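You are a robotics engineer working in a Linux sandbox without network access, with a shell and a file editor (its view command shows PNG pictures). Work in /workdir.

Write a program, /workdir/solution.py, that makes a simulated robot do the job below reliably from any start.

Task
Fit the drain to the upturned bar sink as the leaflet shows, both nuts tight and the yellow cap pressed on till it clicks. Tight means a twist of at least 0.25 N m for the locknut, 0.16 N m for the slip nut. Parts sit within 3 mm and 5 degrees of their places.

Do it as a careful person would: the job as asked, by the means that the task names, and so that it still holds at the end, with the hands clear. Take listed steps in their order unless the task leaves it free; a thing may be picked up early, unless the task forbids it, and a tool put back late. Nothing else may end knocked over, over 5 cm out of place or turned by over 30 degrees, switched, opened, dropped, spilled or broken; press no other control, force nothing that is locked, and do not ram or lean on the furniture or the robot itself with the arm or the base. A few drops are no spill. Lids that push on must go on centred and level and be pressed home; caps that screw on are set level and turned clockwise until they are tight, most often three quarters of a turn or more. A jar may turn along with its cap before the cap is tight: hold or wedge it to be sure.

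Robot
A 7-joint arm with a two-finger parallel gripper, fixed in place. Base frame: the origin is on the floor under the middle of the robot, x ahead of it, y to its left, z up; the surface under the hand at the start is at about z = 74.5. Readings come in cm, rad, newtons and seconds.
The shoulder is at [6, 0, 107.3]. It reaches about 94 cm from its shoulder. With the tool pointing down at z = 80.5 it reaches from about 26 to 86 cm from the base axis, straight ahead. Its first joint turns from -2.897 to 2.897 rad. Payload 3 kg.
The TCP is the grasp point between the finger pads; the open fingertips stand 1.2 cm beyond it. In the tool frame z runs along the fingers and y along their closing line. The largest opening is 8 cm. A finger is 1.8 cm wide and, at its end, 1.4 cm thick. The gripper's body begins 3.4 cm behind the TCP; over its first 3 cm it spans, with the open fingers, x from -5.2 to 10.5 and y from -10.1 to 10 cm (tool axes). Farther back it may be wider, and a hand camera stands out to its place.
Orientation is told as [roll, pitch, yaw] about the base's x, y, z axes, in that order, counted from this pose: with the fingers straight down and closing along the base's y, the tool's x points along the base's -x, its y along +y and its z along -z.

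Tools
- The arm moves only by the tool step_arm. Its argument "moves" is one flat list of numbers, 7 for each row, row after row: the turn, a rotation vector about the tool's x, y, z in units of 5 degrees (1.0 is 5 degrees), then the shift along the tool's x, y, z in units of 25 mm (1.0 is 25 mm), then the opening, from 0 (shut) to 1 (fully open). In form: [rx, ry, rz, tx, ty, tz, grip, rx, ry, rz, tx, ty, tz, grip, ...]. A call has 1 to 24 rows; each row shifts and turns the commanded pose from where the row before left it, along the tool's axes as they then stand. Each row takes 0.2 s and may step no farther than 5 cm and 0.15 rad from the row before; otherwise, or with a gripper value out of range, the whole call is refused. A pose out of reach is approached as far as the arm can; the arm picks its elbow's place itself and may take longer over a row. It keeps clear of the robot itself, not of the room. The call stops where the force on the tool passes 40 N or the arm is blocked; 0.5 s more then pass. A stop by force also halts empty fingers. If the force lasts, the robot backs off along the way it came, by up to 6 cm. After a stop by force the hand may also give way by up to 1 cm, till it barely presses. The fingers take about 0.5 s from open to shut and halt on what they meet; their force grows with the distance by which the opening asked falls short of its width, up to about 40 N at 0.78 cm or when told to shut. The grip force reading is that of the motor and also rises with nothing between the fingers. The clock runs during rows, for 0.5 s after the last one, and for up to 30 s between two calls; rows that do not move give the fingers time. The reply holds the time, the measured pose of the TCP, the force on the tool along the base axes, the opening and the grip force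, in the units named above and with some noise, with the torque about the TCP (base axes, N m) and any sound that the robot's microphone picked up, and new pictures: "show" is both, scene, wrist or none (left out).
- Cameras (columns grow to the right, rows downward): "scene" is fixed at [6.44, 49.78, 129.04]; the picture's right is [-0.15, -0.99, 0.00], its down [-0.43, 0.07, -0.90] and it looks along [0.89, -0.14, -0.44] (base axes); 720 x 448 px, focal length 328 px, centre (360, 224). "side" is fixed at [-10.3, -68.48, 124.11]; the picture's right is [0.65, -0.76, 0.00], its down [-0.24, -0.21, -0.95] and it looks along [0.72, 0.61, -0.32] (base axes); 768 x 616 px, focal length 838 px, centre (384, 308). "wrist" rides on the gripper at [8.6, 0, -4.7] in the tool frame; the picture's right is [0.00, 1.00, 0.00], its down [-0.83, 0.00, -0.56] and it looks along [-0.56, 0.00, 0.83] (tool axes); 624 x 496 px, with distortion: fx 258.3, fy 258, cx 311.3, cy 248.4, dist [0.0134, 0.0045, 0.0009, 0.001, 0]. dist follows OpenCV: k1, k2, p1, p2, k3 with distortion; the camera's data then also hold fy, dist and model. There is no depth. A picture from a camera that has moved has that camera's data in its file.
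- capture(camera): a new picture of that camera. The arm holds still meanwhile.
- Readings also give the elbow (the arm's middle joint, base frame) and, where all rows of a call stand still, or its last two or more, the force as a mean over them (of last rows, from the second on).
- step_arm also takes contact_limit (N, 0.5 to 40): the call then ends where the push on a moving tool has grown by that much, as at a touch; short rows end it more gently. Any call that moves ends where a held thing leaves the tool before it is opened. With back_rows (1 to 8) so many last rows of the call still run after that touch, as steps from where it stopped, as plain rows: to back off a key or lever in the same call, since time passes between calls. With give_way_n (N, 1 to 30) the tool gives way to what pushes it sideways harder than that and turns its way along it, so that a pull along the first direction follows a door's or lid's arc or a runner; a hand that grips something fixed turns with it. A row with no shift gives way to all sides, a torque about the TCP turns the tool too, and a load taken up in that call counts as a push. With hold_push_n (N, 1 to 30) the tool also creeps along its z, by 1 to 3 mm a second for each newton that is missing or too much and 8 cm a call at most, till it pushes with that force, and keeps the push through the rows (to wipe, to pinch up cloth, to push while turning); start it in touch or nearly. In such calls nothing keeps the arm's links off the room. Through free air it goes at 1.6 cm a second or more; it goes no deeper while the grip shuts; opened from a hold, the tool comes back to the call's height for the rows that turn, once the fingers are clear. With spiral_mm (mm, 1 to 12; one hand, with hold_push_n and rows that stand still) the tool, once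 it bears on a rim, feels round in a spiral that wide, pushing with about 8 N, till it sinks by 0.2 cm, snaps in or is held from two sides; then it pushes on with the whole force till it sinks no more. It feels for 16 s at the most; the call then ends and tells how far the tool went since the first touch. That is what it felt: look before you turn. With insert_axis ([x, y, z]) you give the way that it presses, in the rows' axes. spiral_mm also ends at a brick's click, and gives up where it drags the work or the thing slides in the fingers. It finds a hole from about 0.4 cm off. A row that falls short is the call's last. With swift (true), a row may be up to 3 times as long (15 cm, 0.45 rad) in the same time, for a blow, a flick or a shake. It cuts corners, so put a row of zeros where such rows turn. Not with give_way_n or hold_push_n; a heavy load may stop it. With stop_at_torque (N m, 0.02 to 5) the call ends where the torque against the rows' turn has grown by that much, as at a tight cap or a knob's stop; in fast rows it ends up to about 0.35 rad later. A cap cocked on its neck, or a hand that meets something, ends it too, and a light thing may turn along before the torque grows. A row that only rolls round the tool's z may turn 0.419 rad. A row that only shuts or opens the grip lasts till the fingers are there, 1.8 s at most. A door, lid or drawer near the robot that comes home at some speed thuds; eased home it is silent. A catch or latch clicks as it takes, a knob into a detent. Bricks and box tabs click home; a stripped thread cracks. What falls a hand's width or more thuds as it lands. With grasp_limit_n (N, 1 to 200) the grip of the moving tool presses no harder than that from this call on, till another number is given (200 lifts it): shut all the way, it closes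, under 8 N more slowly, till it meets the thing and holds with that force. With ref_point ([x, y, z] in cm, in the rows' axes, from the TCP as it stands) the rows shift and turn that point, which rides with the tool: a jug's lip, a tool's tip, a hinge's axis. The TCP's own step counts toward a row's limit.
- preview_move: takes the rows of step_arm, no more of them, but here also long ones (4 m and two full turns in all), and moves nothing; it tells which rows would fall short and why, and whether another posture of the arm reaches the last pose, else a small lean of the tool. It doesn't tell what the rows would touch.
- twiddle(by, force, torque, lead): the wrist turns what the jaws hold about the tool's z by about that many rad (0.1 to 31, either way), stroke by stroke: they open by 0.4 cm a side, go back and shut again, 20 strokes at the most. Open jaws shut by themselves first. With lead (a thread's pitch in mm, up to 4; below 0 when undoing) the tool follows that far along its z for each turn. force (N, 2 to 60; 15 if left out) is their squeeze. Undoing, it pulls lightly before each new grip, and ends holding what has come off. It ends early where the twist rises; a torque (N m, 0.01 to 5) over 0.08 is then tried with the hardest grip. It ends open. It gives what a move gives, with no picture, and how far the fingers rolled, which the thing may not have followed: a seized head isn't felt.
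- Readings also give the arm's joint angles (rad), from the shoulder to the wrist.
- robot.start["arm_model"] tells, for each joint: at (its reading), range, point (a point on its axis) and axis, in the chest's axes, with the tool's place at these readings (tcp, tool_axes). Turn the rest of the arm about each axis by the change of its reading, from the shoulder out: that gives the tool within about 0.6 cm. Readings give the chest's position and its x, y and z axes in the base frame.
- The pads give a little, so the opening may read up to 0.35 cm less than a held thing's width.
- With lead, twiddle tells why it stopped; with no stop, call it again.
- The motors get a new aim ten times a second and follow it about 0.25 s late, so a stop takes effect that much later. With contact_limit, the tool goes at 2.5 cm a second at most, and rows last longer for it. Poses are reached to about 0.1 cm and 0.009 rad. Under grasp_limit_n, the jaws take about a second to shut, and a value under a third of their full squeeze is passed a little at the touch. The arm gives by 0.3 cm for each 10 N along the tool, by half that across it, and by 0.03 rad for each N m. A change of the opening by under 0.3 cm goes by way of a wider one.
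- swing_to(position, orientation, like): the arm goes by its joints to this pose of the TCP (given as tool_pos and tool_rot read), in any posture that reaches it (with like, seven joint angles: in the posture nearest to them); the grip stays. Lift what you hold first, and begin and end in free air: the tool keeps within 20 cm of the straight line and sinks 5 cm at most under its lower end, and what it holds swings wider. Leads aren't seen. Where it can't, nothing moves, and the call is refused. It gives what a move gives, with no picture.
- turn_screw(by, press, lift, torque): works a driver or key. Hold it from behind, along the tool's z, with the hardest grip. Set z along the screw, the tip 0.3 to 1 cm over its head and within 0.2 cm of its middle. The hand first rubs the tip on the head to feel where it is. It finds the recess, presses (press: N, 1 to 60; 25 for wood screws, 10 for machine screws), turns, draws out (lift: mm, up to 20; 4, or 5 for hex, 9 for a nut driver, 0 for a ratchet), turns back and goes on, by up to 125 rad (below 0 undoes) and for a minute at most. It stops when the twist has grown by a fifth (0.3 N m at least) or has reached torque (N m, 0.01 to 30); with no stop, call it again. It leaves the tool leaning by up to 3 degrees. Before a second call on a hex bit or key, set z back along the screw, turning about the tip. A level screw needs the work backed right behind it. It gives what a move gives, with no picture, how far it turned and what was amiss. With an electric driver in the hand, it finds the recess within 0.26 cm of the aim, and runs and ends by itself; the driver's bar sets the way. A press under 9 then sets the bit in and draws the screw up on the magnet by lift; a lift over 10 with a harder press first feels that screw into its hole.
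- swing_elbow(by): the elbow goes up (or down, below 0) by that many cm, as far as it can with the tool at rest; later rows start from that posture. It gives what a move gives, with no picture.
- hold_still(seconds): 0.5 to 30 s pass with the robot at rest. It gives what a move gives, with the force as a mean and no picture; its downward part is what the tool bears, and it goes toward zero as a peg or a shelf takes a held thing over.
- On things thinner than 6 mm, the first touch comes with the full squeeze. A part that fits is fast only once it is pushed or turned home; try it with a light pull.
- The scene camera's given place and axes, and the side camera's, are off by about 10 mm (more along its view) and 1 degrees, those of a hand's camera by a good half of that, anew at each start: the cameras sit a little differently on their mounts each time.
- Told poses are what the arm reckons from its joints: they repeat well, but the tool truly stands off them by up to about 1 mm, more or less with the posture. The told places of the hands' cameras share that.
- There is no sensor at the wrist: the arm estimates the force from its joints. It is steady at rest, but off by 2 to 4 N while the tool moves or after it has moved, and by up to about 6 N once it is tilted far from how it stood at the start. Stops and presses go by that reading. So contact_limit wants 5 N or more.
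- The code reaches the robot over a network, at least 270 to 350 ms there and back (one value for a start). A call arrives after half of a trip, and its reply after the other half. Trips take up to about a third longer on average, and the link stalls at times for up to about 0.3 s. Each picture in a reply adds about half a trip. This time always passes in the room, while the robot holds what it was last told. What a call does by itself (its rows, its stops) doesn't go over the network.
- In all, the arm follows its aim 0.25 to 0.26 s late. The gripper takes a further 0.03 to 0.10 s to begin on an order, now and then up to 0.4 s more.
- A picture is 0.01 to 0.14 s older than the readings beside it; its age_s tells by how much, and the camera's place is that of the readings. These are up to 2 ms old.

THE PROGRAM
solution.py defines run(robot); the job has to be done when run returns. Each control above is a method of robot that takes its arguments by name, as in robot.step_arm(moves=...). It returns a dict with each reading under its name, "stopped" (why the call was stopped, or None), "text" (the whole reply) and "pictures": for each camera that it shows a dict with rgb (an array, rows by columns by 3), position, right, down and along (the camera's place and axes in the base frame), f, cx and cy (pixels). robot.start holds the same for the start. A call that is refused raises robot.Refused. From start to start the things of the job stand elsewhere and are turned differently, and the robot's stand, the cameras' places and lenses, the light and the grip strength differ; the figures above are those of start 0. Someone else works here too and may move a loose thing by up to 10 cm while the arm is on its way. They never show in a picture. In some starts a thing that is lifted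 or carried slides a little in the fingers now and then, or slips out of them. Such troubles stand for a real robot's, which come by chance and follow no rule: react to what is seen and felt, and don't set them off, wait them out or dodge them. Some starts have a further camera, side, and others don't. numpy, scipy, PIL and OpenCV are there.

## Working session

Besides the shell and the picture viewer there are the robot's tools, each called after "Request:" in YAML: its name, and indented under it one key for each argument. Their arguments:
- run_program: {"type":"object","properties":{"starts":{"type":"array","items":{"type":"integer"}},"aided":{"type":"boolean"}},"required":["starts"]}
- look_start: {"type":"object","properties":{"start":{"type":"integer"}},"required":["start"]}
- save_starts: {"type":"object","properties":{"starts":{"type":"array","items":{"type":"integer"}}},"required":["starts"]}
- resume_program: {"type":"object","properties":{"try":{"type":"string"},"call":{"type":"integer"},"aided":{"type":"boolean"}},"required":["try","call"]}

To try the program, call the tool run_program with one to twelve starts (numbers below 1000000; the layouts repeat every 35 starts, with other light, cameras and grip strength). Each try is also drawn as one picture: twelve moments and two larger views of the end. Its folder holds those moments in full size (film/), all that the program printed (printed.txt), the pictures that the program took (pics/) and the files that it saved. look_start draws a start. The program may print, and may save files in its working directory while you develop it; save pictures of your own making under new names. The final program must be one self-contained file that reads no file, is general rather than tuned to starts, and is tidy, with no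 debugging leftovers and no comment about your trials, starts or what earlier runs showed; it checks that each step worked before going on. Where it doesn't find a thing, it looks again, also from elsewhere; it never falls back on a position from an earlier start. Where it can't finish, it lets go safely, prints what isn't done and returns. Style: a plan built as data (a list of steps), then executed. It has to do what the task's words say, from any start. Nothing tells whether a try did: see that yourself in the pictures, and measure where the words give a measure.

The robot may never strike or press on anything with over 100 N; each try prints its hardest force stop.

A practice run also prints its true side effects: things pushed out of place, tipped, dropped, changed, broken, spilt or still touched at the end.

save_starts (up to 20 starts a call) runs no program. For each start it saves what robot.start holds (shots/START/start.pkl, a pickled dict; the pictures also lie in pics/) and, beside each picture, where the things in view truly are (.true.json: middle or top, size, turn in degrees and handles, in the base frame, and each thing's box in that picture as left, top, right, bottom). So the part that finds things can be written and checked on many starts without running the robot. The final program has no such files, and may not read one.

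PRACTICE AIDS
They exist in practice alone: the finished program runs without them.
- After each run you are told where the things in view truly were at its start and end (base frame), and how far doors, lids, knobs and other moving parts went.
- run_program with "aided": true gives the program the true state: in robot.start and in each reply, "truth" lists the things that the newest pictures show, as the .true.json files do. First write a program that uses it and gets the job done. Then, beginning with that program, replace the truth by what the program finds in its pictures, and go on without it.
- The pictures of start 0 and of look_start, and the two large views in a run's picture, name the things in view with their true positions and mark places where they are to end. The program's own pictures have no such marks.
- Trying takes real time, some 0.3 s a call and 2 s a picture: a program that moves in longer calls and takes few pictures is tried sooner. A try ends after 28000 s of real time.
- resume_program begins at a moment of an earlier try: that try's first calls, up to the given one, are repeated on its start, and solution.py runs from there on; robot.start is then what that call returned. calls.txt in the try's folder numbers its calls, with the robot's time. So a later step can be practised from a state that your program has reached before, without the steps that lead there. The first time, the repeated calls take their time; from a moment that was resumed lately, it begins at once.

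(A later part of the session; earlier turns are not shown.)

```bash
cd /workdir; wc -l src/*.py; cat src/k_job.py
```

```text
  123 src/a_head.py
  156 src/b_arm.py
   92 src/c_room.py
   98 src/d_view.py
  142 src/e_shape.py
  110 src/f_parts.py
  194 src/g_find.py
  132 src/h_pilot.py
  149 src/i_scout.py
  317 src/j_hand.py
  365 src/k_job.py
 1878 total


# ---------------------------------------------------------------- the job

HOPS = ((0, 0), (0, 0), (0.12, 0), (-0.12, 0), (0, 0.12), (0, -0.12), (0.24, 0), (-0.24, 0))
STROKE_STEP = deg(6)
SLIP_NUT_TWIST = 0.16                    # N m


class Job:
    """The steps of the leaflet.  Each checks its result, and raises Setback if it is amiss."""

    def __init__(self, robot):
        self.arm = Arm(robot)
        self.pilot = Pilot(self.arm)
        self.eye = Eye(self.pilot)
        self.scout = Scout(self.eye)
        self.hand = Hand(self.eye)
        self.clicks_before_cap = 0

    @property
    def room(self):
        return self.pilot.room

    def find_sink(self):
        self.scout.find_sink()

    def find_parts(self):
        self.scout.find_parts()

    def take(self, part, pose):
        """Take the part and return the grasp; or None, after moving it or its neighbour to make that possible."""
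        way, neighbour = self.hand.way_to(part, pose)
        if not way:
            raise Setback(f"the {part.name} lies where the hand cannot take it")
        if neighbour:
            grasp = self.hand.choose(neighbour, self.scout.locate(neighbour))
            if grasp:
                self.hand.take(neighbour, grasp)
                self.hand.lift()
                self.hand.lay_down(for_tool=way.tool)
        elif isinstance(way, Slide):
            self.hand.slide(part, way)
        else:
            self.hand.take(part, way)
            return way
        return None

    def bring_near(self, part):
        """Lay a part where it can still be taken straight when the tailpiece stands on the drain."""
        for _ in range(3):
            pose = self.room.parts.get(part) or self.scout.locate(part)
            if self.hand.is_handy(part, pose if pose.axis[2] > 0 else upended(part, pose)):
                return
            if self.take(part, self.scout.locate(part)):
                self.hand.lift()
                self.hand.lay_down()

    def is_seated(self, part, pose):
        seat = SEATS[part]
        return (norm((pose(part.middle) - self.scout.sink.p)[:2]) < seat.off
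                and pose.p[2] < seat.rest + seat.play and angle(pose.axis, Z) < seat.tilt)

    def put_on(self, part):
        """Fetch the part, straighten it out on the way if need be, and set it on the drain."""
        self.scout.fitted.pop(part, None)
        for _ in range(8):
            pose = self.scout.locate(part)
            if self.is_seated(part, pose):
                return self.note_fitted(part, pose)
            grasp = self.take(part, pose)
            if not grasp:
                continue
            if part is GASKET and grasp.shallow and pose.p[2] < SINK - 1:
                self.hand.lean_gasket()
                continue
            self.hand.lift(4.0 + (self.room.stack - pose.p[2] if self.room.on_axis(pose.p) else 0))
            if grasp.slant:
                self.hand.lay_down()
            else:
                self.set_on(part)
        raise Setback(f"the {part.name} does not come to sit in its place")

    def note_fitted(self, part, pose):
        del self.room.parts[part]
        self.scout.fitted[part] = self.scout.sink.inverse @ pose
        self.room.stack = max(self.room.stack, pose.p[2] + part.height)

    def aim(self, view, part):
        """The point on the drain's axis, or on top of the part there, that the held part goes onto."""
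        view.blank((view.tool @ self.arm.hold)(part.hull))
        sink, under = self.scout.sink_in(view), SEATS[part].on
        if not under:
            return sink(Z * (DRAIN - SINK))
        if SLIP_NUT in self.scout.fitted:
            view.blank((sink @ self.scout.fitted[SLIP_NUT])(SLIP_NUT.hull))
        guess = sink @ self.scout.fitted[under].at_height(SEATS[under].rest - SINK)
        found = fit([view], under, guess, (0.1, 0.1, 0.03, 0.02, 0.02, 0.01), (6, 4, 3, 2, 2))
        if found.quality < 0.3:
            raise Undone(under)
        return found.pose(Z * under.height)

    def set_on(self, part):
        """Line the held part up over the drain, lower it till it sits and let it go."""
        arm, seat = self.arm, SEATS[part]
        self.clicks_before_cap = arm.clicks
        hover = self.hand.holding_at(self.scout.sink.at_height(seat.entry + 3).p)
        if not hover:
            raise Setback("the hand cannot get over the drain")
        self.pilot.travel(hover)
        for _ in range(4):
            view = self.eye.shoot()
            self.hand.measure(view)
            target, held = self.aim(view, part), view.tool @ arm.hold
            nominal = seat.entry if seat.on else DRAIN
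            level = Pose(np.r_[target[:2], nominal], align(held.axis, Z) @ held.R) @ arm.hold.inverse
            if norm(level.p + 3 * Z - view.tool.p) > 0.6 or angle(held.axis, Z) > deg(4):
                arm.settle(level.shifted(3 * Z))
                continue
            if self.lower(part, level):
                self.hand.let_go(back=max(5.0, seat.entry + 4 - arm.pose.p[2]))
                self.room.parts[part] = Pose(np.r_[target[:2], seat.rest], (level @ arm.hold).R)
                return
            arm.go(level.shifted(3 * Z), step=1.0)
        raise Setback(f"the {part.name} does not go on")

    def lower(self, part, level):
        """Lower the held part to where it is let go; if it catches, lift it and try a little to the side."""
        arm, seat = self.arm, SEATS[part]
        height = level.p[2] + 0.7
        for hop in HOPS:
            tool = level @ Pose(np.r_[hop, 0])
            arm.settle(tool.at_height(height))
            arm.feel(tool.shifted(Z * (seat.let_go - seat.entry - (0 if part is SLIP_NUT else 0.4))))
            if (arm.pose @ arm.hold).p[2] < seat.let_go + seat.play:
                return True
            height = arm.pose.p[2] + 0.5
        return False

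    def over_drain(self, height, attitudes):
        """Bring the open hand over the drain, in the first of the attitudes that it can take there."""
        for attitude in sorted(attitudes, key=lambda attitude: norm(rotvec(self.arm.pose.R.T @ attitude))):
            tool = Pose(self.scout.sink.at_height(height).p, attitude)
            if self.pilot.reaches(tool, tool.shifted(Z * 5)):
                self.pilot.travel(tool.at_height(self.room.stack + 4))
                return Pose(self.scout.sink_in(self.eye.shoot()).at_height(height).p, attitude)
        raise Setback("the hand cannot get over the drain")

    def look_again(self, part):
        """The pose of a part that was put on."""
        pose = self.scout.inspect(part, self.scout.sink @ self.scout.fitted[part])
        if not pose or not self.is_seated(part, pose):
            raise Undone(part)
        self.note_fitted(part, pose)
        return pose

    def push_down(self, part):
        """Push a ring that hangs on the thread down to its seat, with the tips of the open fingers."""
        pose = self.scout.sink @ self.scout.fitted[part]
        for _ in range(4):
            if pose.p[2] < SEATS[part].rest + 0.2 and angle(pose.axis, Z) < deg(4):
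                return
            high = math.atan2(pose.axis[1], pose.axis[0])
            tool = self.over_drain(SEATS[part].rest + part.height + TIP,
                                   [turn(Z * (high + deg(a))) @ DOWN for a in (90, -90)])
            hooked = pose(part.hull)[:, 2].max() > SHOULDER + 0.2
            self.arm.grip(4.25 if hooked else 5.05)
            self.arm.settle(tool.at_height(DRAIN + TIP + 0.3))
            if hooked:                   # the opening fingers draw it off the shoulder
                self.arm.feel(tool.at_height(SHOULDER + TIP))
                self.arm.grip(5.2)
            for _ in range(2):
                self.arm.feel(tool.back(-0.1))
            self.arm.go(self.arm.pose.shifted(Z * 0.5))
            self.arm.grip(8.0)
            self.arm.go(tool.at_height(DRAIN + 4))
            pose = self.look_again(part)
        raise Setback(f"the {part.name} does not go down")

    def tighten_locknut(self):
        """Turn it down by its flats until it resists, and see that it is down."""
        arm, pose = self.arm, self.scout.sink @ self.scout.fitted[LOCKNUT]
        level = align(pose.axis, Z) @ pose.R
        tool = self.over_drain(pose.p[2] + 1.45, [level @ turn(Z * deg(a)) @ DOWN for a in range(0, 360, 60)])
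        arm.settle(tool.at_height(DRAIN + TIP))
        self.hand.descend(tool, to_touch=False)
        for _ in range(9):
            reply = arm.read(arm.robot.twiddle(by=math.tau, force=15, torque=0.55, lead=2.0))
            arm.opening = min(8.0, arm.width)
            if "rose to the torque" in reply["text"]:
                break
            arm.go(Pose(tool.at_height(max(arm.pose.p[2], LOCKNUT_HOME + 1.45)).p, align(arm.pose.axis, -Z) @ arm.pose.R))
        arm.grip(8.0)
        arm.go(arm.pose.at_height(DRAIN + 4), step=2.0)
        pose = self.look_again(LOCKNUT)
        if "rose to the torque" not in reply["text"] or pose.p[2] > LOCKNUT_HOME + 0.2:
            raise Setback("the locknut is not down and tight")

    def beside_slip_nut(self, heading):
        """The pose in which the fingers hold the slip nut from the side, pointing that way."""
        middle = self.scout.sink.at_height(SEATS[SLIP_NUT].rest + 0.55).p
        return Pose(middle, turn(Z * (heading + math.pi)) @ DOWN @ turn(Y * deg(70))).back(0.5)

    def stroke(self):
        """The longest clockwise arc of poses in which the hand can go round the slip nut."""
        ahead, arcs = self.arm.chain.bearing(self.scout.sink.p), []
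        for first in (100, -22):
            arcs.append([])
            for step in range(14):
                pose = self.beside_slip_nut(ahead + deg(first) - step * STROKE_STEP)
                if self.pilot.reaches(pose, pose.back(7)) and self.room.gap(pose(HAND)) > 0.2:
                    arcs[-1].append(pose)
                else:
                    arcs.append([])
        arc = max(arcs, key=len)
        if len(arc) < 5:
            raise Setback("the hand cannot get beside the slip nut")
        return arc

    def rewind(self, arc):
        """Go back with open fingers, and one step into the arc, where the joints' friction has turned."""
        self.arm.grip(6.6, rest=1)
        self.arm.follow(self.arm.pose.towards(arc[0]) + arc[:2])

    def regrip_slip_nut(self, arc, force):
        self.rewind(arc)
        self.arm.grip(0, force, rest=3)
        if abs(self.arm.width - SLIP_NUT.width) > 0.35:
            raise Setback("the fingers missed the slip nut")

    def twists(self, arc):
        """Go along the arc, and yield the torque about the drain at each of its poses."""
        for pose in arc:
            self.arm.follow([pose])
            yield self.arm.reply["wrist_torque"][2]

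    def turn_till_tight(self, arc):
        """Stroke on until the twist, less that of the empty hand, has been too high for too long to be noise."""
        self.rewind(arc)
        idle, excess = list(self.twists(arc[2:])), 0.0
        for stroke in range(math.ceil(3 * math.tau / STROKE_STEP / len(idle))):
            self.regrip_slip_nut(arc, 25 + max(0, stroke * len(idle) / 4 - 20))
            for twist, zero in zip(self.twists(arc[2:]), idle):
                excess = max(0.0, excess + twist - zero - SLIP_NUT_TWIST)
                if excess > 1.2:
                    return True
        return False

    def tighten_slip_nut(self):
        """Run it down from the side, stroke by stroke; then tighten it, and see that it is down."""
        arm, arc = self.arm, self.stroke()
        turns = ((self.scout.sink @ self.scout.fitted[SLIP_NUT]).p[2] - SLIP_NUT_HOME) / 0.24
        self.pilot.travel(arc[0].back(7))
        arm.grip(6.6, rest=1)
        if arm.follow(arm.pose.towards(arc[0], 0.5), contact_limit=9):
            raise Setback("the fingers met something beside the slip nut")
        for _ in range(int(min(turns, 2.8) * math.tau / STROKE_STEP / len(arc[2:]))):
            self.regrip_slip_nut(arc, 25)
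            arm.follow(arc[2:])
        tight = self.turn_till_tight(arc)
        arm.grip(6.6)
        arm.go(arm.pose.back(7), step=2.0)
        arm.grip(8.0, rest=0)
        if self.look_again(SLIP_NUT).p[2] > SLIP_NUT_HOME + 0.17 or not tight:
            raise Setback("the slip nut is not down and tight")

    def press_cap(self):
        """Press on its middle with the shut fingertips until it clicks."""
        arm, top = self.arm, (self.scout.sink @ self.scout.fitted[CAP])(Z * CAP.height)
        if arm.clicks == self.clicks_before_cap:
            tool = self.over_drain(top[2] + TIP, [turn(Z * deg(a)) @ DOWN for a in range(0, 360, 30)])
            tool = Pose(top + Z * TIP, tool.R)
            arm.grip(0, 10)
            arm.settle(tool.back(0.7))
            arm.feel(tool.back(-0.3))
            for _ in range(12):
                if arm.clicks > self.clicks_before_cap or arm.reply["ft_force"][2] > 30:
                    break
                arm.nudge(-Z * 0.1, rest=1)
            arm.go(tool.back(4), step=2.0)
            arm.grip(8.0)
            self.look_again(CAP)
        if arm.clicks == self.clicks_before_cap:
            raise Setback("the cap did not click")

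    def stand_clear(self):
        bearing = self.arm.chain.bearing(self.arm.pose.p)
        heading = turn(Z * bearing)
        self.pilot.travel(Pose(self.arm.chain.shoulder + heading @ [42, 0, 8], heading @ DOWN))

    def recover(self):
        """After a setback: draw the hand out, and lay down what it still holds."""
        arm = self.arm
        if not self.room:
            return
        with suppress(Setback):
            arm.nudge(rest=3)
        if arm.held and arm.width < arm.held.width - 0.35:
            lost = arm.pose @ arm.hold
            spot = lost.p[:2]
            rest = SEATS[arm.held].rest if self.room.on_axis(lost.p) else self.room.ground(spot)
            self.room.parts[arm.held] = Pose(np.r_[spot, rest], align(lost.axis, Z) @ lost.R)
            arm.held = None
        for _ in range(6):
            leaning = self.room.gap(arm.chain.links(arm.joints)) < LINK + 1.5
            if self.room.gap(arm.pose(self.pilot.body())) > 2.0 and not leaning:
                break
            arm.go(arm.pose.shifted(Z * 2) if arm.held or leaning else arm.pose.back(2), step=1.0)
        if arm.held:
            self.hand.lay_down()
        arm.grip(8.0, rest=0)


PLAN = [
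    ("find the sink", Job.find_sink),
    ("find the parts", Job.find_parts),
    ("have the slip nut within reach", Job.bring_near, SLIP_NUT),
    ("have the cap within reach", Job.bring_near, CAP),
    ("put the rubber gasket on", Job.put_on, GASKET),
    ("have the gasket lie flat", Job.push_down, GASKET),
    ("put the friction ring on", Job.put_on, FRICTION_RING),
    ("have the friction ring lie flat", Job.push_down, FRICTION_RING),
    ("put the locknut on", Job.put_on, LOCKNUT),
    ("tighten the locknut", Job.tighten_locknut),
    ("put the flanged washer on", Job.put_on, WASHER),
    ("stand the tailpiece on", Job.put_on, TAILPIECE),
    ("put the slip nut on", Job.put_on, SLIP_NUT),
    ("tighten the slip nut", Job.tighten_slip_nut),
    ("put the cap on", Job.put_on, CAP),
    ("press the cap till it clicks", Job.press_cap),
    ("take the hand clear", Job.stand_clear),
]
TRIES = 8                                # for each step


def run(robot):
    job, step, setbacks = Job(robot), 0, [0] * len(PLAN)
    troubles = (Setback, robot.Refused, ValueError, cv2.error)      # the last two: a picture that makes no sense
    troubled = False
    try:
        while step < len(PLAN):
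            title, action, *arguments = PLAN[step]
            try:
                if troubled:
                    job.recover()
                troubled = False
                action(job, *arguments)
                print("Done:", title)
                step += 1
            except troubles as setback:
                print(f"Setback ({title}): {setback}")
                troubled = True
                setbacks[step] += 1
                if setbacks[step] >= TRIES:
                    raise Failure(str(setback))
                if isinstance(setback, Undone):
                    step = [entry[1:] for entry in PLAN].index((Job.put_on, setback.part))
    except Failure as failure:
        print("Giving up:", failure)
        for ending in (job.recover, job.stand_clear):
            try:
                ending()
            except (Failure, *troubles) as setback:
                print("While letting go:", setback)
        print("Not done:", "; ".join(entry[0] for entry in PLAN[step:]))
```

```bash
cd /workdir; cat src/a_head.py src/b_arm.py
```

```text
"""Fit the drain to the upturned bar sink, in the order of the leaflet.

Everything is found with the wrist camera, by fitting the outlines of the known
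shapes to its pictures.  Lengths are in cm, angles in rad, forces in N.
"""
import math
from contextlib import contextmanager, suppress
from dataclasses import dataclass, field, replace

import cv2
import numpy as np
from scipy.optimize import least_squares
from scipy.spatial.transform import Rotation

X, Y, Z = np.eye(3)
DOWN = np.diag([-1.0, 1.0, -1.0])        # the tool's axes with the fingers straight down
deg = math.radians

TABLE = 74.5
BOARD = TABLE + 1.2
PEG = BOARD + 0.8                        # the shoulder of a peg, on which a ring lies
SINK = BOARD + 10.35                     # the sink's bottom, which faces up
BOSS = SINK + 0.45                       # the flat round the drain
SHOULDER = BOSS + 1.85                   # the top of the drain's wider thread
DRAIN = BOSS + 3.58                      # the drain's mouth
TIP = 1.18                               # from the TCP to the fingertips


class Setback(Exception):
    """Something went otherwise than planned; the step may be tried again."""


class Slipped(Setback):
    """What the fingers held has left them."""


class Undone(Setback):
    """A part that was put on before is no longer in its place."""

    def __init__(self, part):
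        super().__init__(f"the {part.name} is no longer in its place")
        self.part = part


class Failure(Exception):
    """The job cannot be finished."""


# ---------------------------------------------------------------- geometry

def norm(v):
    return float(np.linalg.norm(v))


def unit(v):
    return np.asarray(v, float) / max(norm(v), 1e-9)


def turn(vector):
    return cv2.Rodrigues(np.asarray(vector, float))[0]


def rotvec(matrix):
    return Rotation.from_matrix(matrix).as_rotvec()


def angle(a, b):
    return math.acos(np.clip(unit(a) @ unit(b), -1, 1))


def align(a, b):
    """The shortest rotation that takes direction a to direction b."""
    axis = np.cross(a, b)
    return turn(unit(axis if norm(axis) > 1e-6 else np.cross(a, [0.6, 0.8, 0])) * angle(a, b))


def grid(*axes):
    return np.stack(np.meshgrid(*axes, indexing="ij"), -1).reshape(-1, len(axes))


def batches(count, size):
    return np.array_split(np.arange(count), count // size + 1)


@dataclass(frozen=True)
class Pose:
    p: np.ndarray
    R: np.ndarray = field(default_factory=lambda: np.eye(3))

    def __matmul__(self, other):
        return Pose(self.p + self.R @ other.p, self.R @ other.R)

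    def __call__(self, points):
        return np.asarray(points, float) @ self.R.T + self.p

    @property
    def inverse(self):
        return Pose(-self.R.T @ self.p, self.R.T)

    @property
    def axis(self):
        return self.R[:, 2]

    def shifted(self, by):
        return Pose(self.p + by, self.R)

    def at_height(self, z):
        return Pose(np.array([self.p[0], self.p[1], z]), self.R)

    def back(self, distance):
        return self.shifted(-distance * self.axis)

    def turned(self, vector, about):
        rotation = turn(vector)
        return Pose(about + rotation @ (self.p - about), rotation @ self.R)

    def towards(self, other, step=4.5, swing=0.14):
        """Evenly spaced poses from this one (left out) to the other."""
        w = rotvec(self.R.T @ other.R)
        n = max(1, math.ceil(norm(other.p - self.p) / step), math.ceil(norm(w) / swing))
        return [Pose(self.p + (other.p - self.p) * k / n, self.R @ turn(w * k / n))
                for k in range(1, n + 1)]


# ---------------------------------------------------------------- the arm

STRAIGHT = 0.467                         # the fourth joint's angle with the arm at full stretch
LINK = 5.5                               # the radius of the forearm and the wrist


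class Chain:
    """The arm's kinematics, to tell beforehand what it can reach and where its links go."""

    def __init__(self, start):
        model = start["arm_model"]
        chest = Pose(np.array(start["chest position"]), np.array(start["chest axes"]).T)
        self.at = np.array(model["at"])
        self.low, self.high = np.array(model["range"]).T
        self.points = chest(model["point"])
        self.axes = np.array([unit(chest.R @ axis) for axis in model["axis"]])
        self.tool = chest @ Pose(np.array(model["tcp"]), np.array(model["tool_axes"]).T)
        self.shoulder = self.points[0]

    def forward(self, q):
        """The tool's pose, and a point and the direction of each joint's axis."""
        R, t, points, axes = np.eye(3), np.zeros(3), [], []
        for point, axis, change in zip(self.points, self.axes, q - self.at):
            points.append(R @ point + t)
            axes.append(R @ axis)
            R = R @ turn(axis * change)
            t = points[-1] - R @ point
        return Pose(t, R) @ self.tool, np.array(points), np.array(axes)

    def bearing(self, point):
        return math.atan2(point[1] - self.shoulder[1], point[0] - self.shoulder[0])

    def solve(self, goal, margin=0.1):
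        """Joint angles, elbow up, that reach the goal with a margin to the limits; or None."""
        if norm(goal.back(21).p - self.shoulder) > 81:
            return None
        q = np.array([self.bearing(goal.back(15).p), 0.5, 0, 1.6, 0, 1.3, (self.low[6] + self.high[6]) / 2])
        for joint, column in ((4, 2), (5, 2), (6, 0)):
            pose, _, axes = self.forward(q)
            have, want = np.cross(axes[joint], pose.R[:, column]), np.cross(axes[joint], goal.R[:, column])
            q[joint] += math.atan2(np.cross(have, want) @ axes[joint], have @ want)
        low, high = self.low + margin, self.high - margin
        low[3] = STRAIGHT + 0.05
        free = np.array([1, 1, 0.15, 1, 1, 1, 1])
        for _ in range(30):
            q = np.clip(q, low, high)
            pose, points, axes = self.forward(q)
            error = np.r_[goal.p - pose.p, 25 * rotvec(goal.R @ pose.R.T)]
            if norm(error) < 0.1:
                return q
            jacobian = np.vstack([np.cross(axes, pose.p - points).T, 25 * axes.T]) * free
            step = free * (jacobian.T @ np.linalg.solve(jacobian @ jacobian.T + np.eye(6), error))
            q = q + step * min(1, 0.5 / np.abs(step).max())
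        return None

    def links(self, q):
        """Points along the middle of the forearm and the wrist."""
        pose, points, axes = self.forward(q)
        fork = [points[5] + out * axes[5] - back * axes[4] for out, back in ((4, 0), (8, 0), (6.5, 6), (4, 12))]
        return np.vstack([np.linspace(points[3], points[5], 8), fork, [pose.back(d).p for d in (13, 17, 21, 25)]])


def box_points(low, high, spacing=1.4):
    """Points on the faces of a box."""
    points = grid(*(np.linspace(a, b, math.ceil((b - a) / spacing) + 1) for a, b in zip(low, high)))
    return points[(np.isclose(points, low) | np.isclose(points, high)).any(1)]


HAND = np.vstack([box_points((-2.2, -10.1, -5.0), (2.2, 10.1, -3.45)),
                  box_points((-3.2, -10.1, -10.0), (3.2, 10.1, -5.0), 2.0),
                  box_points((-5.2, -2.0, -9.0), (-3.2, 2.0, -4.6)),
                  box_points((7.3, -1.6, -9.0), (10.6, 1.6, -4.6)),
                  box_points((3.2, -1.2, -11.0), (7.3, 1.2, -7.0))])


def finger_points(width):
    """Points on the two fingers, in the tool's frame: an array of 2 x n x 3."""
    one = np.array([(x, width / 2 + share * thickness, z)
                    for z, thickness in ((TIP, 1.4), (0.3, 1.4), (-0.6, 1.5), (-2.0, 2.1), (-3.4, 2.7))
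                    for x in (-0.9, 0, 0.9) for share in (0, 0.5, 1)])
    return np.array([one, one * [1, -1, 1]])


def hand_points(width):
    return np.vstack([HAND, *finger_points(width)])


class Arm:
    """Moves the tool through absolute poses, and keeps the newest readings."""

    def __init__(self, robot):
        self.robot = robot
        self.chain = Chain(robot.start)
        self.opening = 8.0
        self.held = None                 # the part between the fingers
        self.hold = None                 # its pose in the tool's frame
        self.clicks = 0
        self.read(robot.start)

    def read(self, reply):
        self.reply = reply
        self.pose = Pose(np.array(reply["tool_pos"], float),
                         Rotation.from_euler("xyz", reply["tool_rot"]).as_matrix() @ DOWN)
        self.joints = np.array(reply["joint angles"])
        self.width = reply["width"]
        self.clicks += any(line.startswith("heard") and ("snap" in line or "click" in line)
                           for line in reply["text"].splitlines())
        return reply

    def follow(self, path, rest=0, all_the_way=True, **options):
        """Step through the poses.  True if a limit of contact or torque, given in the options, ended it."""
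        path = list(path) + [path[-1]] * rest
        while path:
            path = self.pose.towards(path[0], 4.9, 0.148) + path[1:]
            moves, before = [], self.pose
            for pose in path[:24]:
                moves += [*rotvec(before.R.T @ pose.R) / deg(5),
                          *before.R.T @ (pose.p - before.p) / 2.5, self.opening / 8]
                before = pose
            path = path[24:]
            why = self.read(self.robot.step_arm(moves=[float(m) for m in moves], **options))["stopped"]
            if why and ("as much as was asked" in why or "by the amount asked" in why):
                return True
            if why and "left the tool" in why:
                raise Slipped("the part slipped out of the fingers")
            if why:
                raise Setback("the arm was stopped: " + why)
            if norm(self.pose.p - before.p) > 3.0:
                if all_the_way:
                    raise Setback("the arm fell short")
                break
        return False

    def go(self, goal, step=4.5, rest=0):
        self.follow(self.pose.towards(goal, step), rest)

    def settle(self, goal, within=0.04):
        """Go to a pose in free air and trim off what is left of the error."""
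        for _ in range(5):
            self.go(goal, step=2.0)
            if norm(self.pose.p - goal.p) < within:
                break

    def feel(self, goal, limit=7.0):
        """Creep to the goal; True if the tool met something on the way."""
        return self.follow(self.pose.towards(goal, step=0.25), contact_limit=limit)

    def nudge(self, by=(0, 0, 0), rest=0, **options):
        """Shift the commanded pose, which in contact is not the measured one."""
        return self.follow([self.pose.shifted(np.asarray(by, float))], rest, **options)

    def grip(self, opening, force=200, rest=2):
        self.opening = opening
        self.nudge(rest=rest, grasp_limit_n=force)
```

```bash
cd /workdir; cat src/c_room.py src/h_pilot.py src/i_scout.py
```

```text
# ---------------------------------------------------------------- what the hand must keep clear of

@dataclass(frozen=True)
class Block:
    """A box, rounded about its own z axis."""
    pose: Pose
    half: tuple
    rounding: float = 0.0

    def distance(self, points):
        d = np.abs((points - self.pose.p) @ self.pose.R) - self.half
        dx, dy = d[:, 0] + self.rounding, d[:, 1] + self.rounding
        side = (np.hypot(np.maximum(dx, 0), np.maximum(dy, 0))
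                + np.minimum(np.maximum(dx, dy), 0) - self.rounding)
        return (np.hypot(np.maximum(side, 0), np.maximum(d[:, 2], 0))
                + np.minimum(np.maximum(side, d[:, 2]), 0))


PEGS = ((-7.5, 19.0), (2.0, 19.0))       # in the jig's frame, whose origin is under the drain
BOWL = ((10.5, 5.0), (10.1, 1.2), (9.2, 0.0))     # its half width, up to so far under its bottom


class Room:
    """The table, the jig with the sink, the leaflet and the parts seen so far."""

    def __init__(self, jig):
        self.jig = jig
        self.leaflet = jig @ Pose(-3 * X)    # the frame of LEAFLET; on the safe side until it is measured
        self.stack = DRAIN               # the top of what has been fitted
        self.parts = {}                  # part -> its pose, for those that lie about
        cells = jig(grid(*[np.arange(-34.95, 35, 0.1)] * 2, [TABLE + 0.5]))
        tops = [np.where(block.distance(cells) < 0, block.pose.p[2] + block.half[2], TABLE)
                for block in self.supports()]
        self.heights = np.max(tops, 0).reshape(700, 700)

    @contextmanager
    def supposing(self, without, stack=None):
        """The room as it will be with some parts gone, and with more fitted."""
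        before = self.parts, self.stack
        self.parts = {part: pose for part, pose in self.parts.items() if part not in without}
        self.stack = stack or self.stack
        try:
            yield
        finally:
            self.parts, self.stack = before

    def stand(self, u, v, half_u, half_v, top, rounding=0.0):
        middle = Pose(np.array([u, v, (TABLE + top) / 2]))
        return Block(self.jig @ middle, (half_u, half_v, (top - TABLE) / 2), rounding)

    def supports(self):
        return [self.stand(0, 0, 13.5, 31, BOARD), self.stand(0, 0, 13.0, 13.0, BOARD + 1.2),
                *(self.stand(0, 0, half, half, SINK - under, 3.5) for half, under in BOWL),
                self.stand(0, 0, 3.6, 3.6, BOSS, 3.6),
                *(self.stand(u, v, r, r, top, r) for u, v in PEGS for r, top in ((2.6, PEG), (2.17, PEG + 0.15)))]

    def obstacles(self, but=None):
        leaflet = self.leaflet @ Pose(np.array([30.2, 30.0, 84.8]), turn(deg(30) * Y))
        return [self.stand(0, 0, 2.4, 2.4, min(self.stack, DRAIN + 1.0), 2.4),
                self.stand(0, 0, 1.9, 1.9, self.stack, 1.9), Block(leaflet, (7.0, 29.0, 16.0)),
                *(Block(pose @ Pose(part.middle), (part.radius, part.radius, part.height / 2), part.radius)
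                  for part, pose in self.parts.items() if part is not but)]

    def ground(self, spots):
        """The height of what would carry a thing at each of these places (x, y)."""
        cells = ((spots - self.jig.p[:2]) @ self.jig.R[:2, :2] + 35) / 0.1
        return self.heights[tuple(np.moveaxis(np.clip(cells, 0, 699).astype(int), -1, 0))]

    def gaps(self, points, but=None):
        """How far each point is from everything but that part."""
        blocks = self.supports() + self.obstacles(but)
        return np.min([points[:, 2] - TABLE] + [block.distance(points) for block in blocks], 0)

    def gap(self, points, but=None):
        return self.gaps(points, but).min()

    def could_carry(self, points):
        """Whether a thing with these points neither floats nor is sunk, and is no drawing on the leaflet."""
        gap = np.min([points[:, 2] - TABLE] + [block.distance(points) for block in self.supports()])
        u, v, _ = self.leaflet.inverse(points.mean(0))
        return -1.3 < gap < 2.0 and not (u > 19 and v > 8)

    def on_axis(self, point):
        """Whether a point is over the flat round the drain."""
        return norm((point - self.jig.p)[:2]) < 2.5

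    def in_sight(self, eye, points):
        """Which of the points the sink does not hide from the eye."""
        ray = points + np.linspace(0.04, 0.6, 12)[:, None, None] * (eye - points)
        return (ray[..., 2] > self.ground(ray[..., :2]) - 1.5).all(0)



# ---------------------------------------------------------------- moving about and looking

class Pilot:
    """Finds the hand a clear way through the room, and drives it."""

    def __init__(self, arm):
        self.arm, self.chain = arm, arm.chain
        self.room = None

    def leeway(self, tool):
        """What the arm has to spare at this pose, in reach and between its links and the room; 0 if nothing."""
        q = self.chain.solve(tool, 0.15)
        if q is None or q[3] > 2.8 or q[5] < (-0.15 if abs(q[4]) < 1.2 else 0.5):
            return 0.0
        return min(30 * (q[3] - STRAIGHT) ** 2, self.room.gap(self.chain.links(q)) - LINK)

    def reaches(self, *poses):
        return all(self.leeway(tool) > 1.3 for tool in poses)

    def body(self):
        """Points on the hand and on what it holds, in the tool's frame."""
        points = hand_points(self.arm.width)
        return np.vstack([points, self.arm.hold(self.arm.held.hull)]) if self.arm.held else points

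    def raised(self, pose, height):
        """The pose lifted to a height, and drawn in or turned as far as it takes; with its joint angles."""
        for righted, yaw, inward in grid((0, 1), (0, 0.4, -0.4), (0, 2, 4, 7, 10)):
            lifted = pose.turned(righted * rotvec(align(pose.axis, -Z)) + yaw * Z, pose.p)
            lifted = lifted.at_height(max(height, pose.p[2]))
            lifted = lifted.shifted(inward * unit((self.chain.shoulder - pose.p) * [1, 1, 0]))
            q = self.chain.solve(lifted, 0.05)
            if q is not None:
                return lifted, q
        return None

    def sweep(self, a, qa, b, qb):
        """Poses and joint angles from a to b, evenly in the joints."""
        off_a, off_b = self.chain.forward(qa)[0].inverse @ a, self.chain.forward(qb)[0].inverse @ b
        twist = rotvec(off_a.R.T @ off_b.R)
        poses, postures, last = [a], [qa], None
        for share in np.linspace(0, 1, math.ceil(np.abs(qb - qa).sum() / 0.02) + 2):
            q = qa + share * (qb - qa)
            off = Pose(off_a.p + share * (off_b.p - off_a.p), off_a.R @ turn(share * twist))
            pose = self.chain.forward(q)[0] @ off
            if len(poses[-1].towards(pose)) > 1:
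                poses.append(last[0])
                postures.append(last[1])
            last = pose, q
        return poses + [b], postures + [qb]

    def route(self, goal):
        """The lowest clear way: up, across and down."""
        body, here, ways = self.body(), self.arm.pose, []
        enough = min(2.0, self.room.gap(here(body)) - 0.2, self.room.gap(goal(body)) - 0.2) if self.room else 0
        for height in (0, 88, 94, 100, 106, 112):
            start, end = self.raised(here, height), self.raised(goal, height)
            if start and end:
                across, postures = self.sweep(*start, *end)
                path = here.towards(start[0]) + across + [end[0]] + end[0].towards(goal)
                if not self.room:
                    return path
                fine = [pose for a, b in zip([here] + path, path) for pose in a.towards(b, 2.0, 0.1)]
                gap = min(self.room.gap(np.vstack([pose(body) for pose in fine])),
                          self.room.gap(np.vstack([self.chain.links(q) for q in postures])) - LINK)
                if gap >= enough:
                    return path
                ways.append((gap, path))
        gap, path = max(ways, key=lambda way: way[0], default=(-1, None))
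        if gap < min(0.5, enough):
            raise Setback("there is no clear way for the hand")
        return path

    def travel(self, goal):
        for _ in range(2):
            self.arm.follow(self.route(goal), all_the_way=False)
            if norm(self.arm.pose.p - goal.p) < 0.6 and norm(rotvec(self.arm.pose.R.T @ goal.R)) < 0.04:
                return
            self.untangle()
        raise Setback("the arm fell short")

    def untangle(self):
        """Go up high and take a plain posture there, with all joints far from their ends."""
        arm = self.arm
        heading = turn(Z * self.chain.bearing(arm.pose.p))
        plain = Pose(self.chain.shoulder + heading @ [50, 0, 14], heading @ DOWN)
        for goal in (arm.pose.shifted(Z * 8), Pose(plain.p, arm.pose.R)):
            arm.follow(arm.pose.towards(goal), all_the_way=False)
        arm.read(arm.robot.swing_to(position=plain.p.tolist(),
                                    orientation=Rotation.from_matrix(plain.R @ DOWN).as_euler("xyz").tolist(),
                                    like=self.chain.solve(plain).tolist()))


class Eye:
    """Takes the wrist camera to where it sees a place."""

    def __init__(self, pilot):
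        self.pilot, self.arm = pilot, pilot.arm
        self.mount = self.arm.pose.inverse @ camera_pose(self.arm.robot.start["pictures"]["wrist"])
        self.trim = np.zeros(6)

    def shoot(self):
        picture = self.arm.robot.capture(camera="wrist")["pictures"]["wrist"]
        return View(picture, camera_pose(picture) @ self.mount.inverse, self.arm.width, self.trim, self.pilot.room)

    def vantage(self, target, distance, yaw, tilt, off):
        """The tool's pose that shows the target at off from the picture's middle, and the ray to it."""
        attitude = turn(Z * (self.arm.chain.bearing(target) + deg(yaw))) @ DOWN @ turn(Y * deg(tilt))
        ray = attitude @ self.mount.R @ unit([*off, 1])
        return Pose(target - distance * ray - attitude @ self.mount.p, attitude), ray

    def usable(self, tool, target, but=None):
        room, eye = self.pilot.room, tool(self.mount.p)
        sight = np.linspace(target + (7.0 if room.on_axis(target) else 3.5) * unit(eye - target), eye, 14)
        return room.gap(tool(hand_points(8))) > 2.5 and room.gap(sight, but) > 0.8 and self.pilot.leeway(tool) > 4.0

    def look_at(self, target, distance, slant=deg(15), earlier=(), but=None):
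        """A picture of the target, from about that slant and from elsewhere than the earlier views; or None."""
        options = []
        for yaw, tilt, farther in grid(range(-105, 200, 30), (-15, 0, 17, 34, 50), (0, 0.3, 0.7)):
            for off in ((0, 0), (0.45, -0.1), (-0.45, -0.1), (0, -0.45), (0, 0.35)):
                tool, ray = self.vantage(target, distance * (1 + farther), yaw, tilt, off)
                apart = min([angle(ray, target - view.eye.p) for view in earlier] + [deg(35) + slant / 2])
                cost = (0.15 * norm(rotvec(self.arm.pose.R.T @ tool.R)) + abs(angle(ray, -Z) - slant)
                        + 0.4 * norm(off) + 1.2 * farther - 2.5 * apart)
                options.append((cost, tool))
        for _, tool in sorted(options, key=lambda option: option[0]):
            if self.usable(tool, target, but):
                self.pilot.travel(tool)
                return self.shoot()
        return None


CALIBRATION = ((24, 0, 0, (0.3, 0)), (14, 0, 34, (-0.4, 0)), (14, -90, 0, (0, 0.2)), (22, -90, 34, (0.4, -0.3)),
               (15, 0, -15, (0, 0)), (14, 90, 0, (0.3, -0.3)), (22, 90, 34, (-0.4, -0.3)),
               (20, 180, 0, (-0.3, 0.1)), (14, 180, 45, (0, 0)))      # distance, yaw, tilt, off
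SURVEY = ((2, 28), (-15, 32), (-21, 12), (-21, -12), (-14, -32), (6, -29))
WIDER_SURVEY = ((18, -36), (19, -15), (18, 4), (0, 0), (8, 22), (-2, 42), (-26, 36), (-28, 0),
                (-26, -36), (-4, -44), (-4, -18))


class Scout:
    """Keeps track of where the sink and the parts are."""

    def __init__(self, eye):
        self.eye, self.pilot = eye, eye.pilot
        self.sink = None
        self.fitted = {}                 # part -> its pose on the drain, in the sink's frame

    @property
    def room(self):
        return self.pilot.room

    def find_sink(self):
        """Look round from high up, then go all round the drain."""
        self.pilot.room = None
        chain = self.pilot.chain
        for reach, bearing in ((40, 25), (40, -15), (40, 65), (55, 5), (55, 45), (40, -55), (40, 100)):
            heading = turn(Z * deg(bearing))
            self.pilot.travel(Pose(chain.shoulder + heading @ [reach, 0, 11], heading @ DOWN))
            overview = self.eye.shoot()
            rough = spot_sink(overview)
            if rough and rough.quality > 0.6 and rough.evidence > 120:
                break
        else:
            raise Setback("the sink is not to be seen")
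        self.settle_on(rough.pose)
        views, drain = [], self.sink(3 * Z)
        for vantage in CALIBRATION:
            tool = self.eye.vantage(drain, *vantage)[0]
            if self.eye.usable(tool, drain + Z):
                self.pilot.travel(tool)
                views.append(self.eye.shoot())
        found = calibrate(views, self.eye.trim, self.sink) if len(views) > 3 else None
        if not found or found.quality < 0.6:
            self.eye.trim[:] = 0
            raise Setback("the sink could not be measured")
        self.settle_on(found.pose)
        self.room.leaflet = spot_leaflet([overview] + views, self.sink) or self.room.leaflet

    def settle_on(self, sink):
        self.sink = Pose(sink.p, align(sink.axis, Z) @ sink.R).at_height(SINK)
        self.pilot.room = Room(self.sink.at_height(0))

    def sink_in(self, view):
        """The sink's pose as this picture has it, by its pads and label."""
        look = replace(BARE_SINK, shape=Shape(lines=MARKINGS.lines, solids=((0, 2.6, 0, self.room.stack - SINK),)))
        if WASHER not in self.fitted:
            look = replace(look, shape=Shape(BARE_DRAIN.rims[:2], BARE_DRAIN.walls[:1], MARKINGS.lines, BARE_DRAIN.solids))
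        spread = (0.3, 0.3, 0.1, 0.001, 0.001, 0.03)
        found = fit([view], look, self.sink, spread, (8, 5, 3, 2, 2))
        if found.quality < 0.6:
            rough = home_in([view], look, self.sink, (1.0, 1.0, 0.05, 0, 0, 0.06), (12, 8, 6, 4, 2, 1))
            found = best_of([found, fit([view], look, rough, spread)])
        if found.quality < 0.4:
            raise Setback("the sink is not where it was")
        self.sink = found.pose.at_height(SINK)
        return found.pose

    def survey(self, places, distance=32):
        views = (self.eye.look_at(np.r_[place, self.room.ground(place)], distance, slant=0) for place in places)
        return list(filter(None, views))

    def in_jig(self, places):
        return self.room.jig(np.c_[places, np.zeros(len(places))])[:, :2]

    def everywhere(self):
        return self.in_jig(grid(np.arange(-34, 28, 0.6), np.arange(-50, 50, 0.6)))

    def find_parts(self):
        """Note where the parts lie; those not seen now are searched for when they are wanted."""
        views = self.survey(self.in_jig(SURVEY))
        for part in PARTS:
            for found in candidates(views, self.room, part, self.everywhere())[:1]:
                self.room.parts[part] = found.pose

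    def inspect(self, part, guess):
        """The part's pose from two close views about the guess, or None if it is not there."""
        on_drain, guesses = self.room.on_axis(guess(part.middle)), [guess]
        if on_drain:
            heights = np.arange(SEATS[part].rest, SEATS[part].entry + 0.5, 1.2)
            guesses += [Pose(self.sink.at_height(z).p, guess.R) for z in heights]
        if part not in self.fitted:
            self.room.parts[part] = guess
        views, misses = [], []
        while len(views) < 2:
            view = self.eye.look_at(guess(part.middle), 15 + part.height / 2, deg(45 if on_drain else 15),
                                    views + misses, part)
            if not view:
                return None
            if on_drain:
                view.screen = (DRAIN_AND_PIPE if part is SLIP_NUT else BARE_DRAIN), self.sink_in(view).p
            found = fit_widely(views + [view], part, guesses)
            if fit([view], part, found.pose, (0.05,) * 3 + (0.02,) * 3).quality > 0.45:
                views.append(view)
                guesses = guesses + [found.pose]
            else:
                misses.append(view)
                if len(misses) > len(views) + (2 if on_drain else 0):
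                    return None
        if not on_drain:
            found = grounded(views, self.room, part, found)
            if not self.room.could_carry(found.pose(part.hull)):
                return None
            self.recheck_neighbours(views, part)
        self.room.parts[part] = found.pose
        return found.pose

    def recheck_neighbours(self, views, part):
        """Follow up other parts close by that have been moved."""
        here = self.room.parts[part].p
        for other, pose in list(self.room.parts.items()):
            if other is not part and norm(pose.p - here) < 14 and fit(views, other, pose).quality < 0.3:
                for found in candidates(views, self.room, other, self.around(pose.p))[:1]:
                    if found.quality > 0.55:
                        self.room.parts[other] = found.pose

    @staticmethod
    def around(point):
        return point[:2] + grid(*[np.arange(-15, 15, 0.6)] * 2)

    def locate(self, part):
        """The part's pose: where it was last seen, or else near by, or else anywhere."""
        last = self.room.parts.get(part)
        pose = self.inspect(part, last) if last else None
        rounds = [(self.in_jig(SURVEY), 32, self.everywhere()), (self.in_jig(WIDER_SURVEY), 30, self.everywhere())]
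        if last:
            aside = self.in_jig(np.array([[0, 6], [0, -6]])) - self.room.jig.p[:2]
            rounds.insert(0, (last.p[:2] + aside, 28, self.around(last.p)))
        for places, distance, spots in rounds:
            if pose:
                break
            self.room.parts.pop(part, None)
            for found in candidates(self.survey(places, distance), self.room, part, spots)[:3]:
                pose = pose or self.inspect(part, found.pose)
        pose = pose or self.inspect(part, self.sink.at_height(SEATS[part].rest))
        if not pose:
            self.room.parts.pop(part, None)
            raise Failure(f"the {part.name} is nowhere to be seen")
        return pose
```

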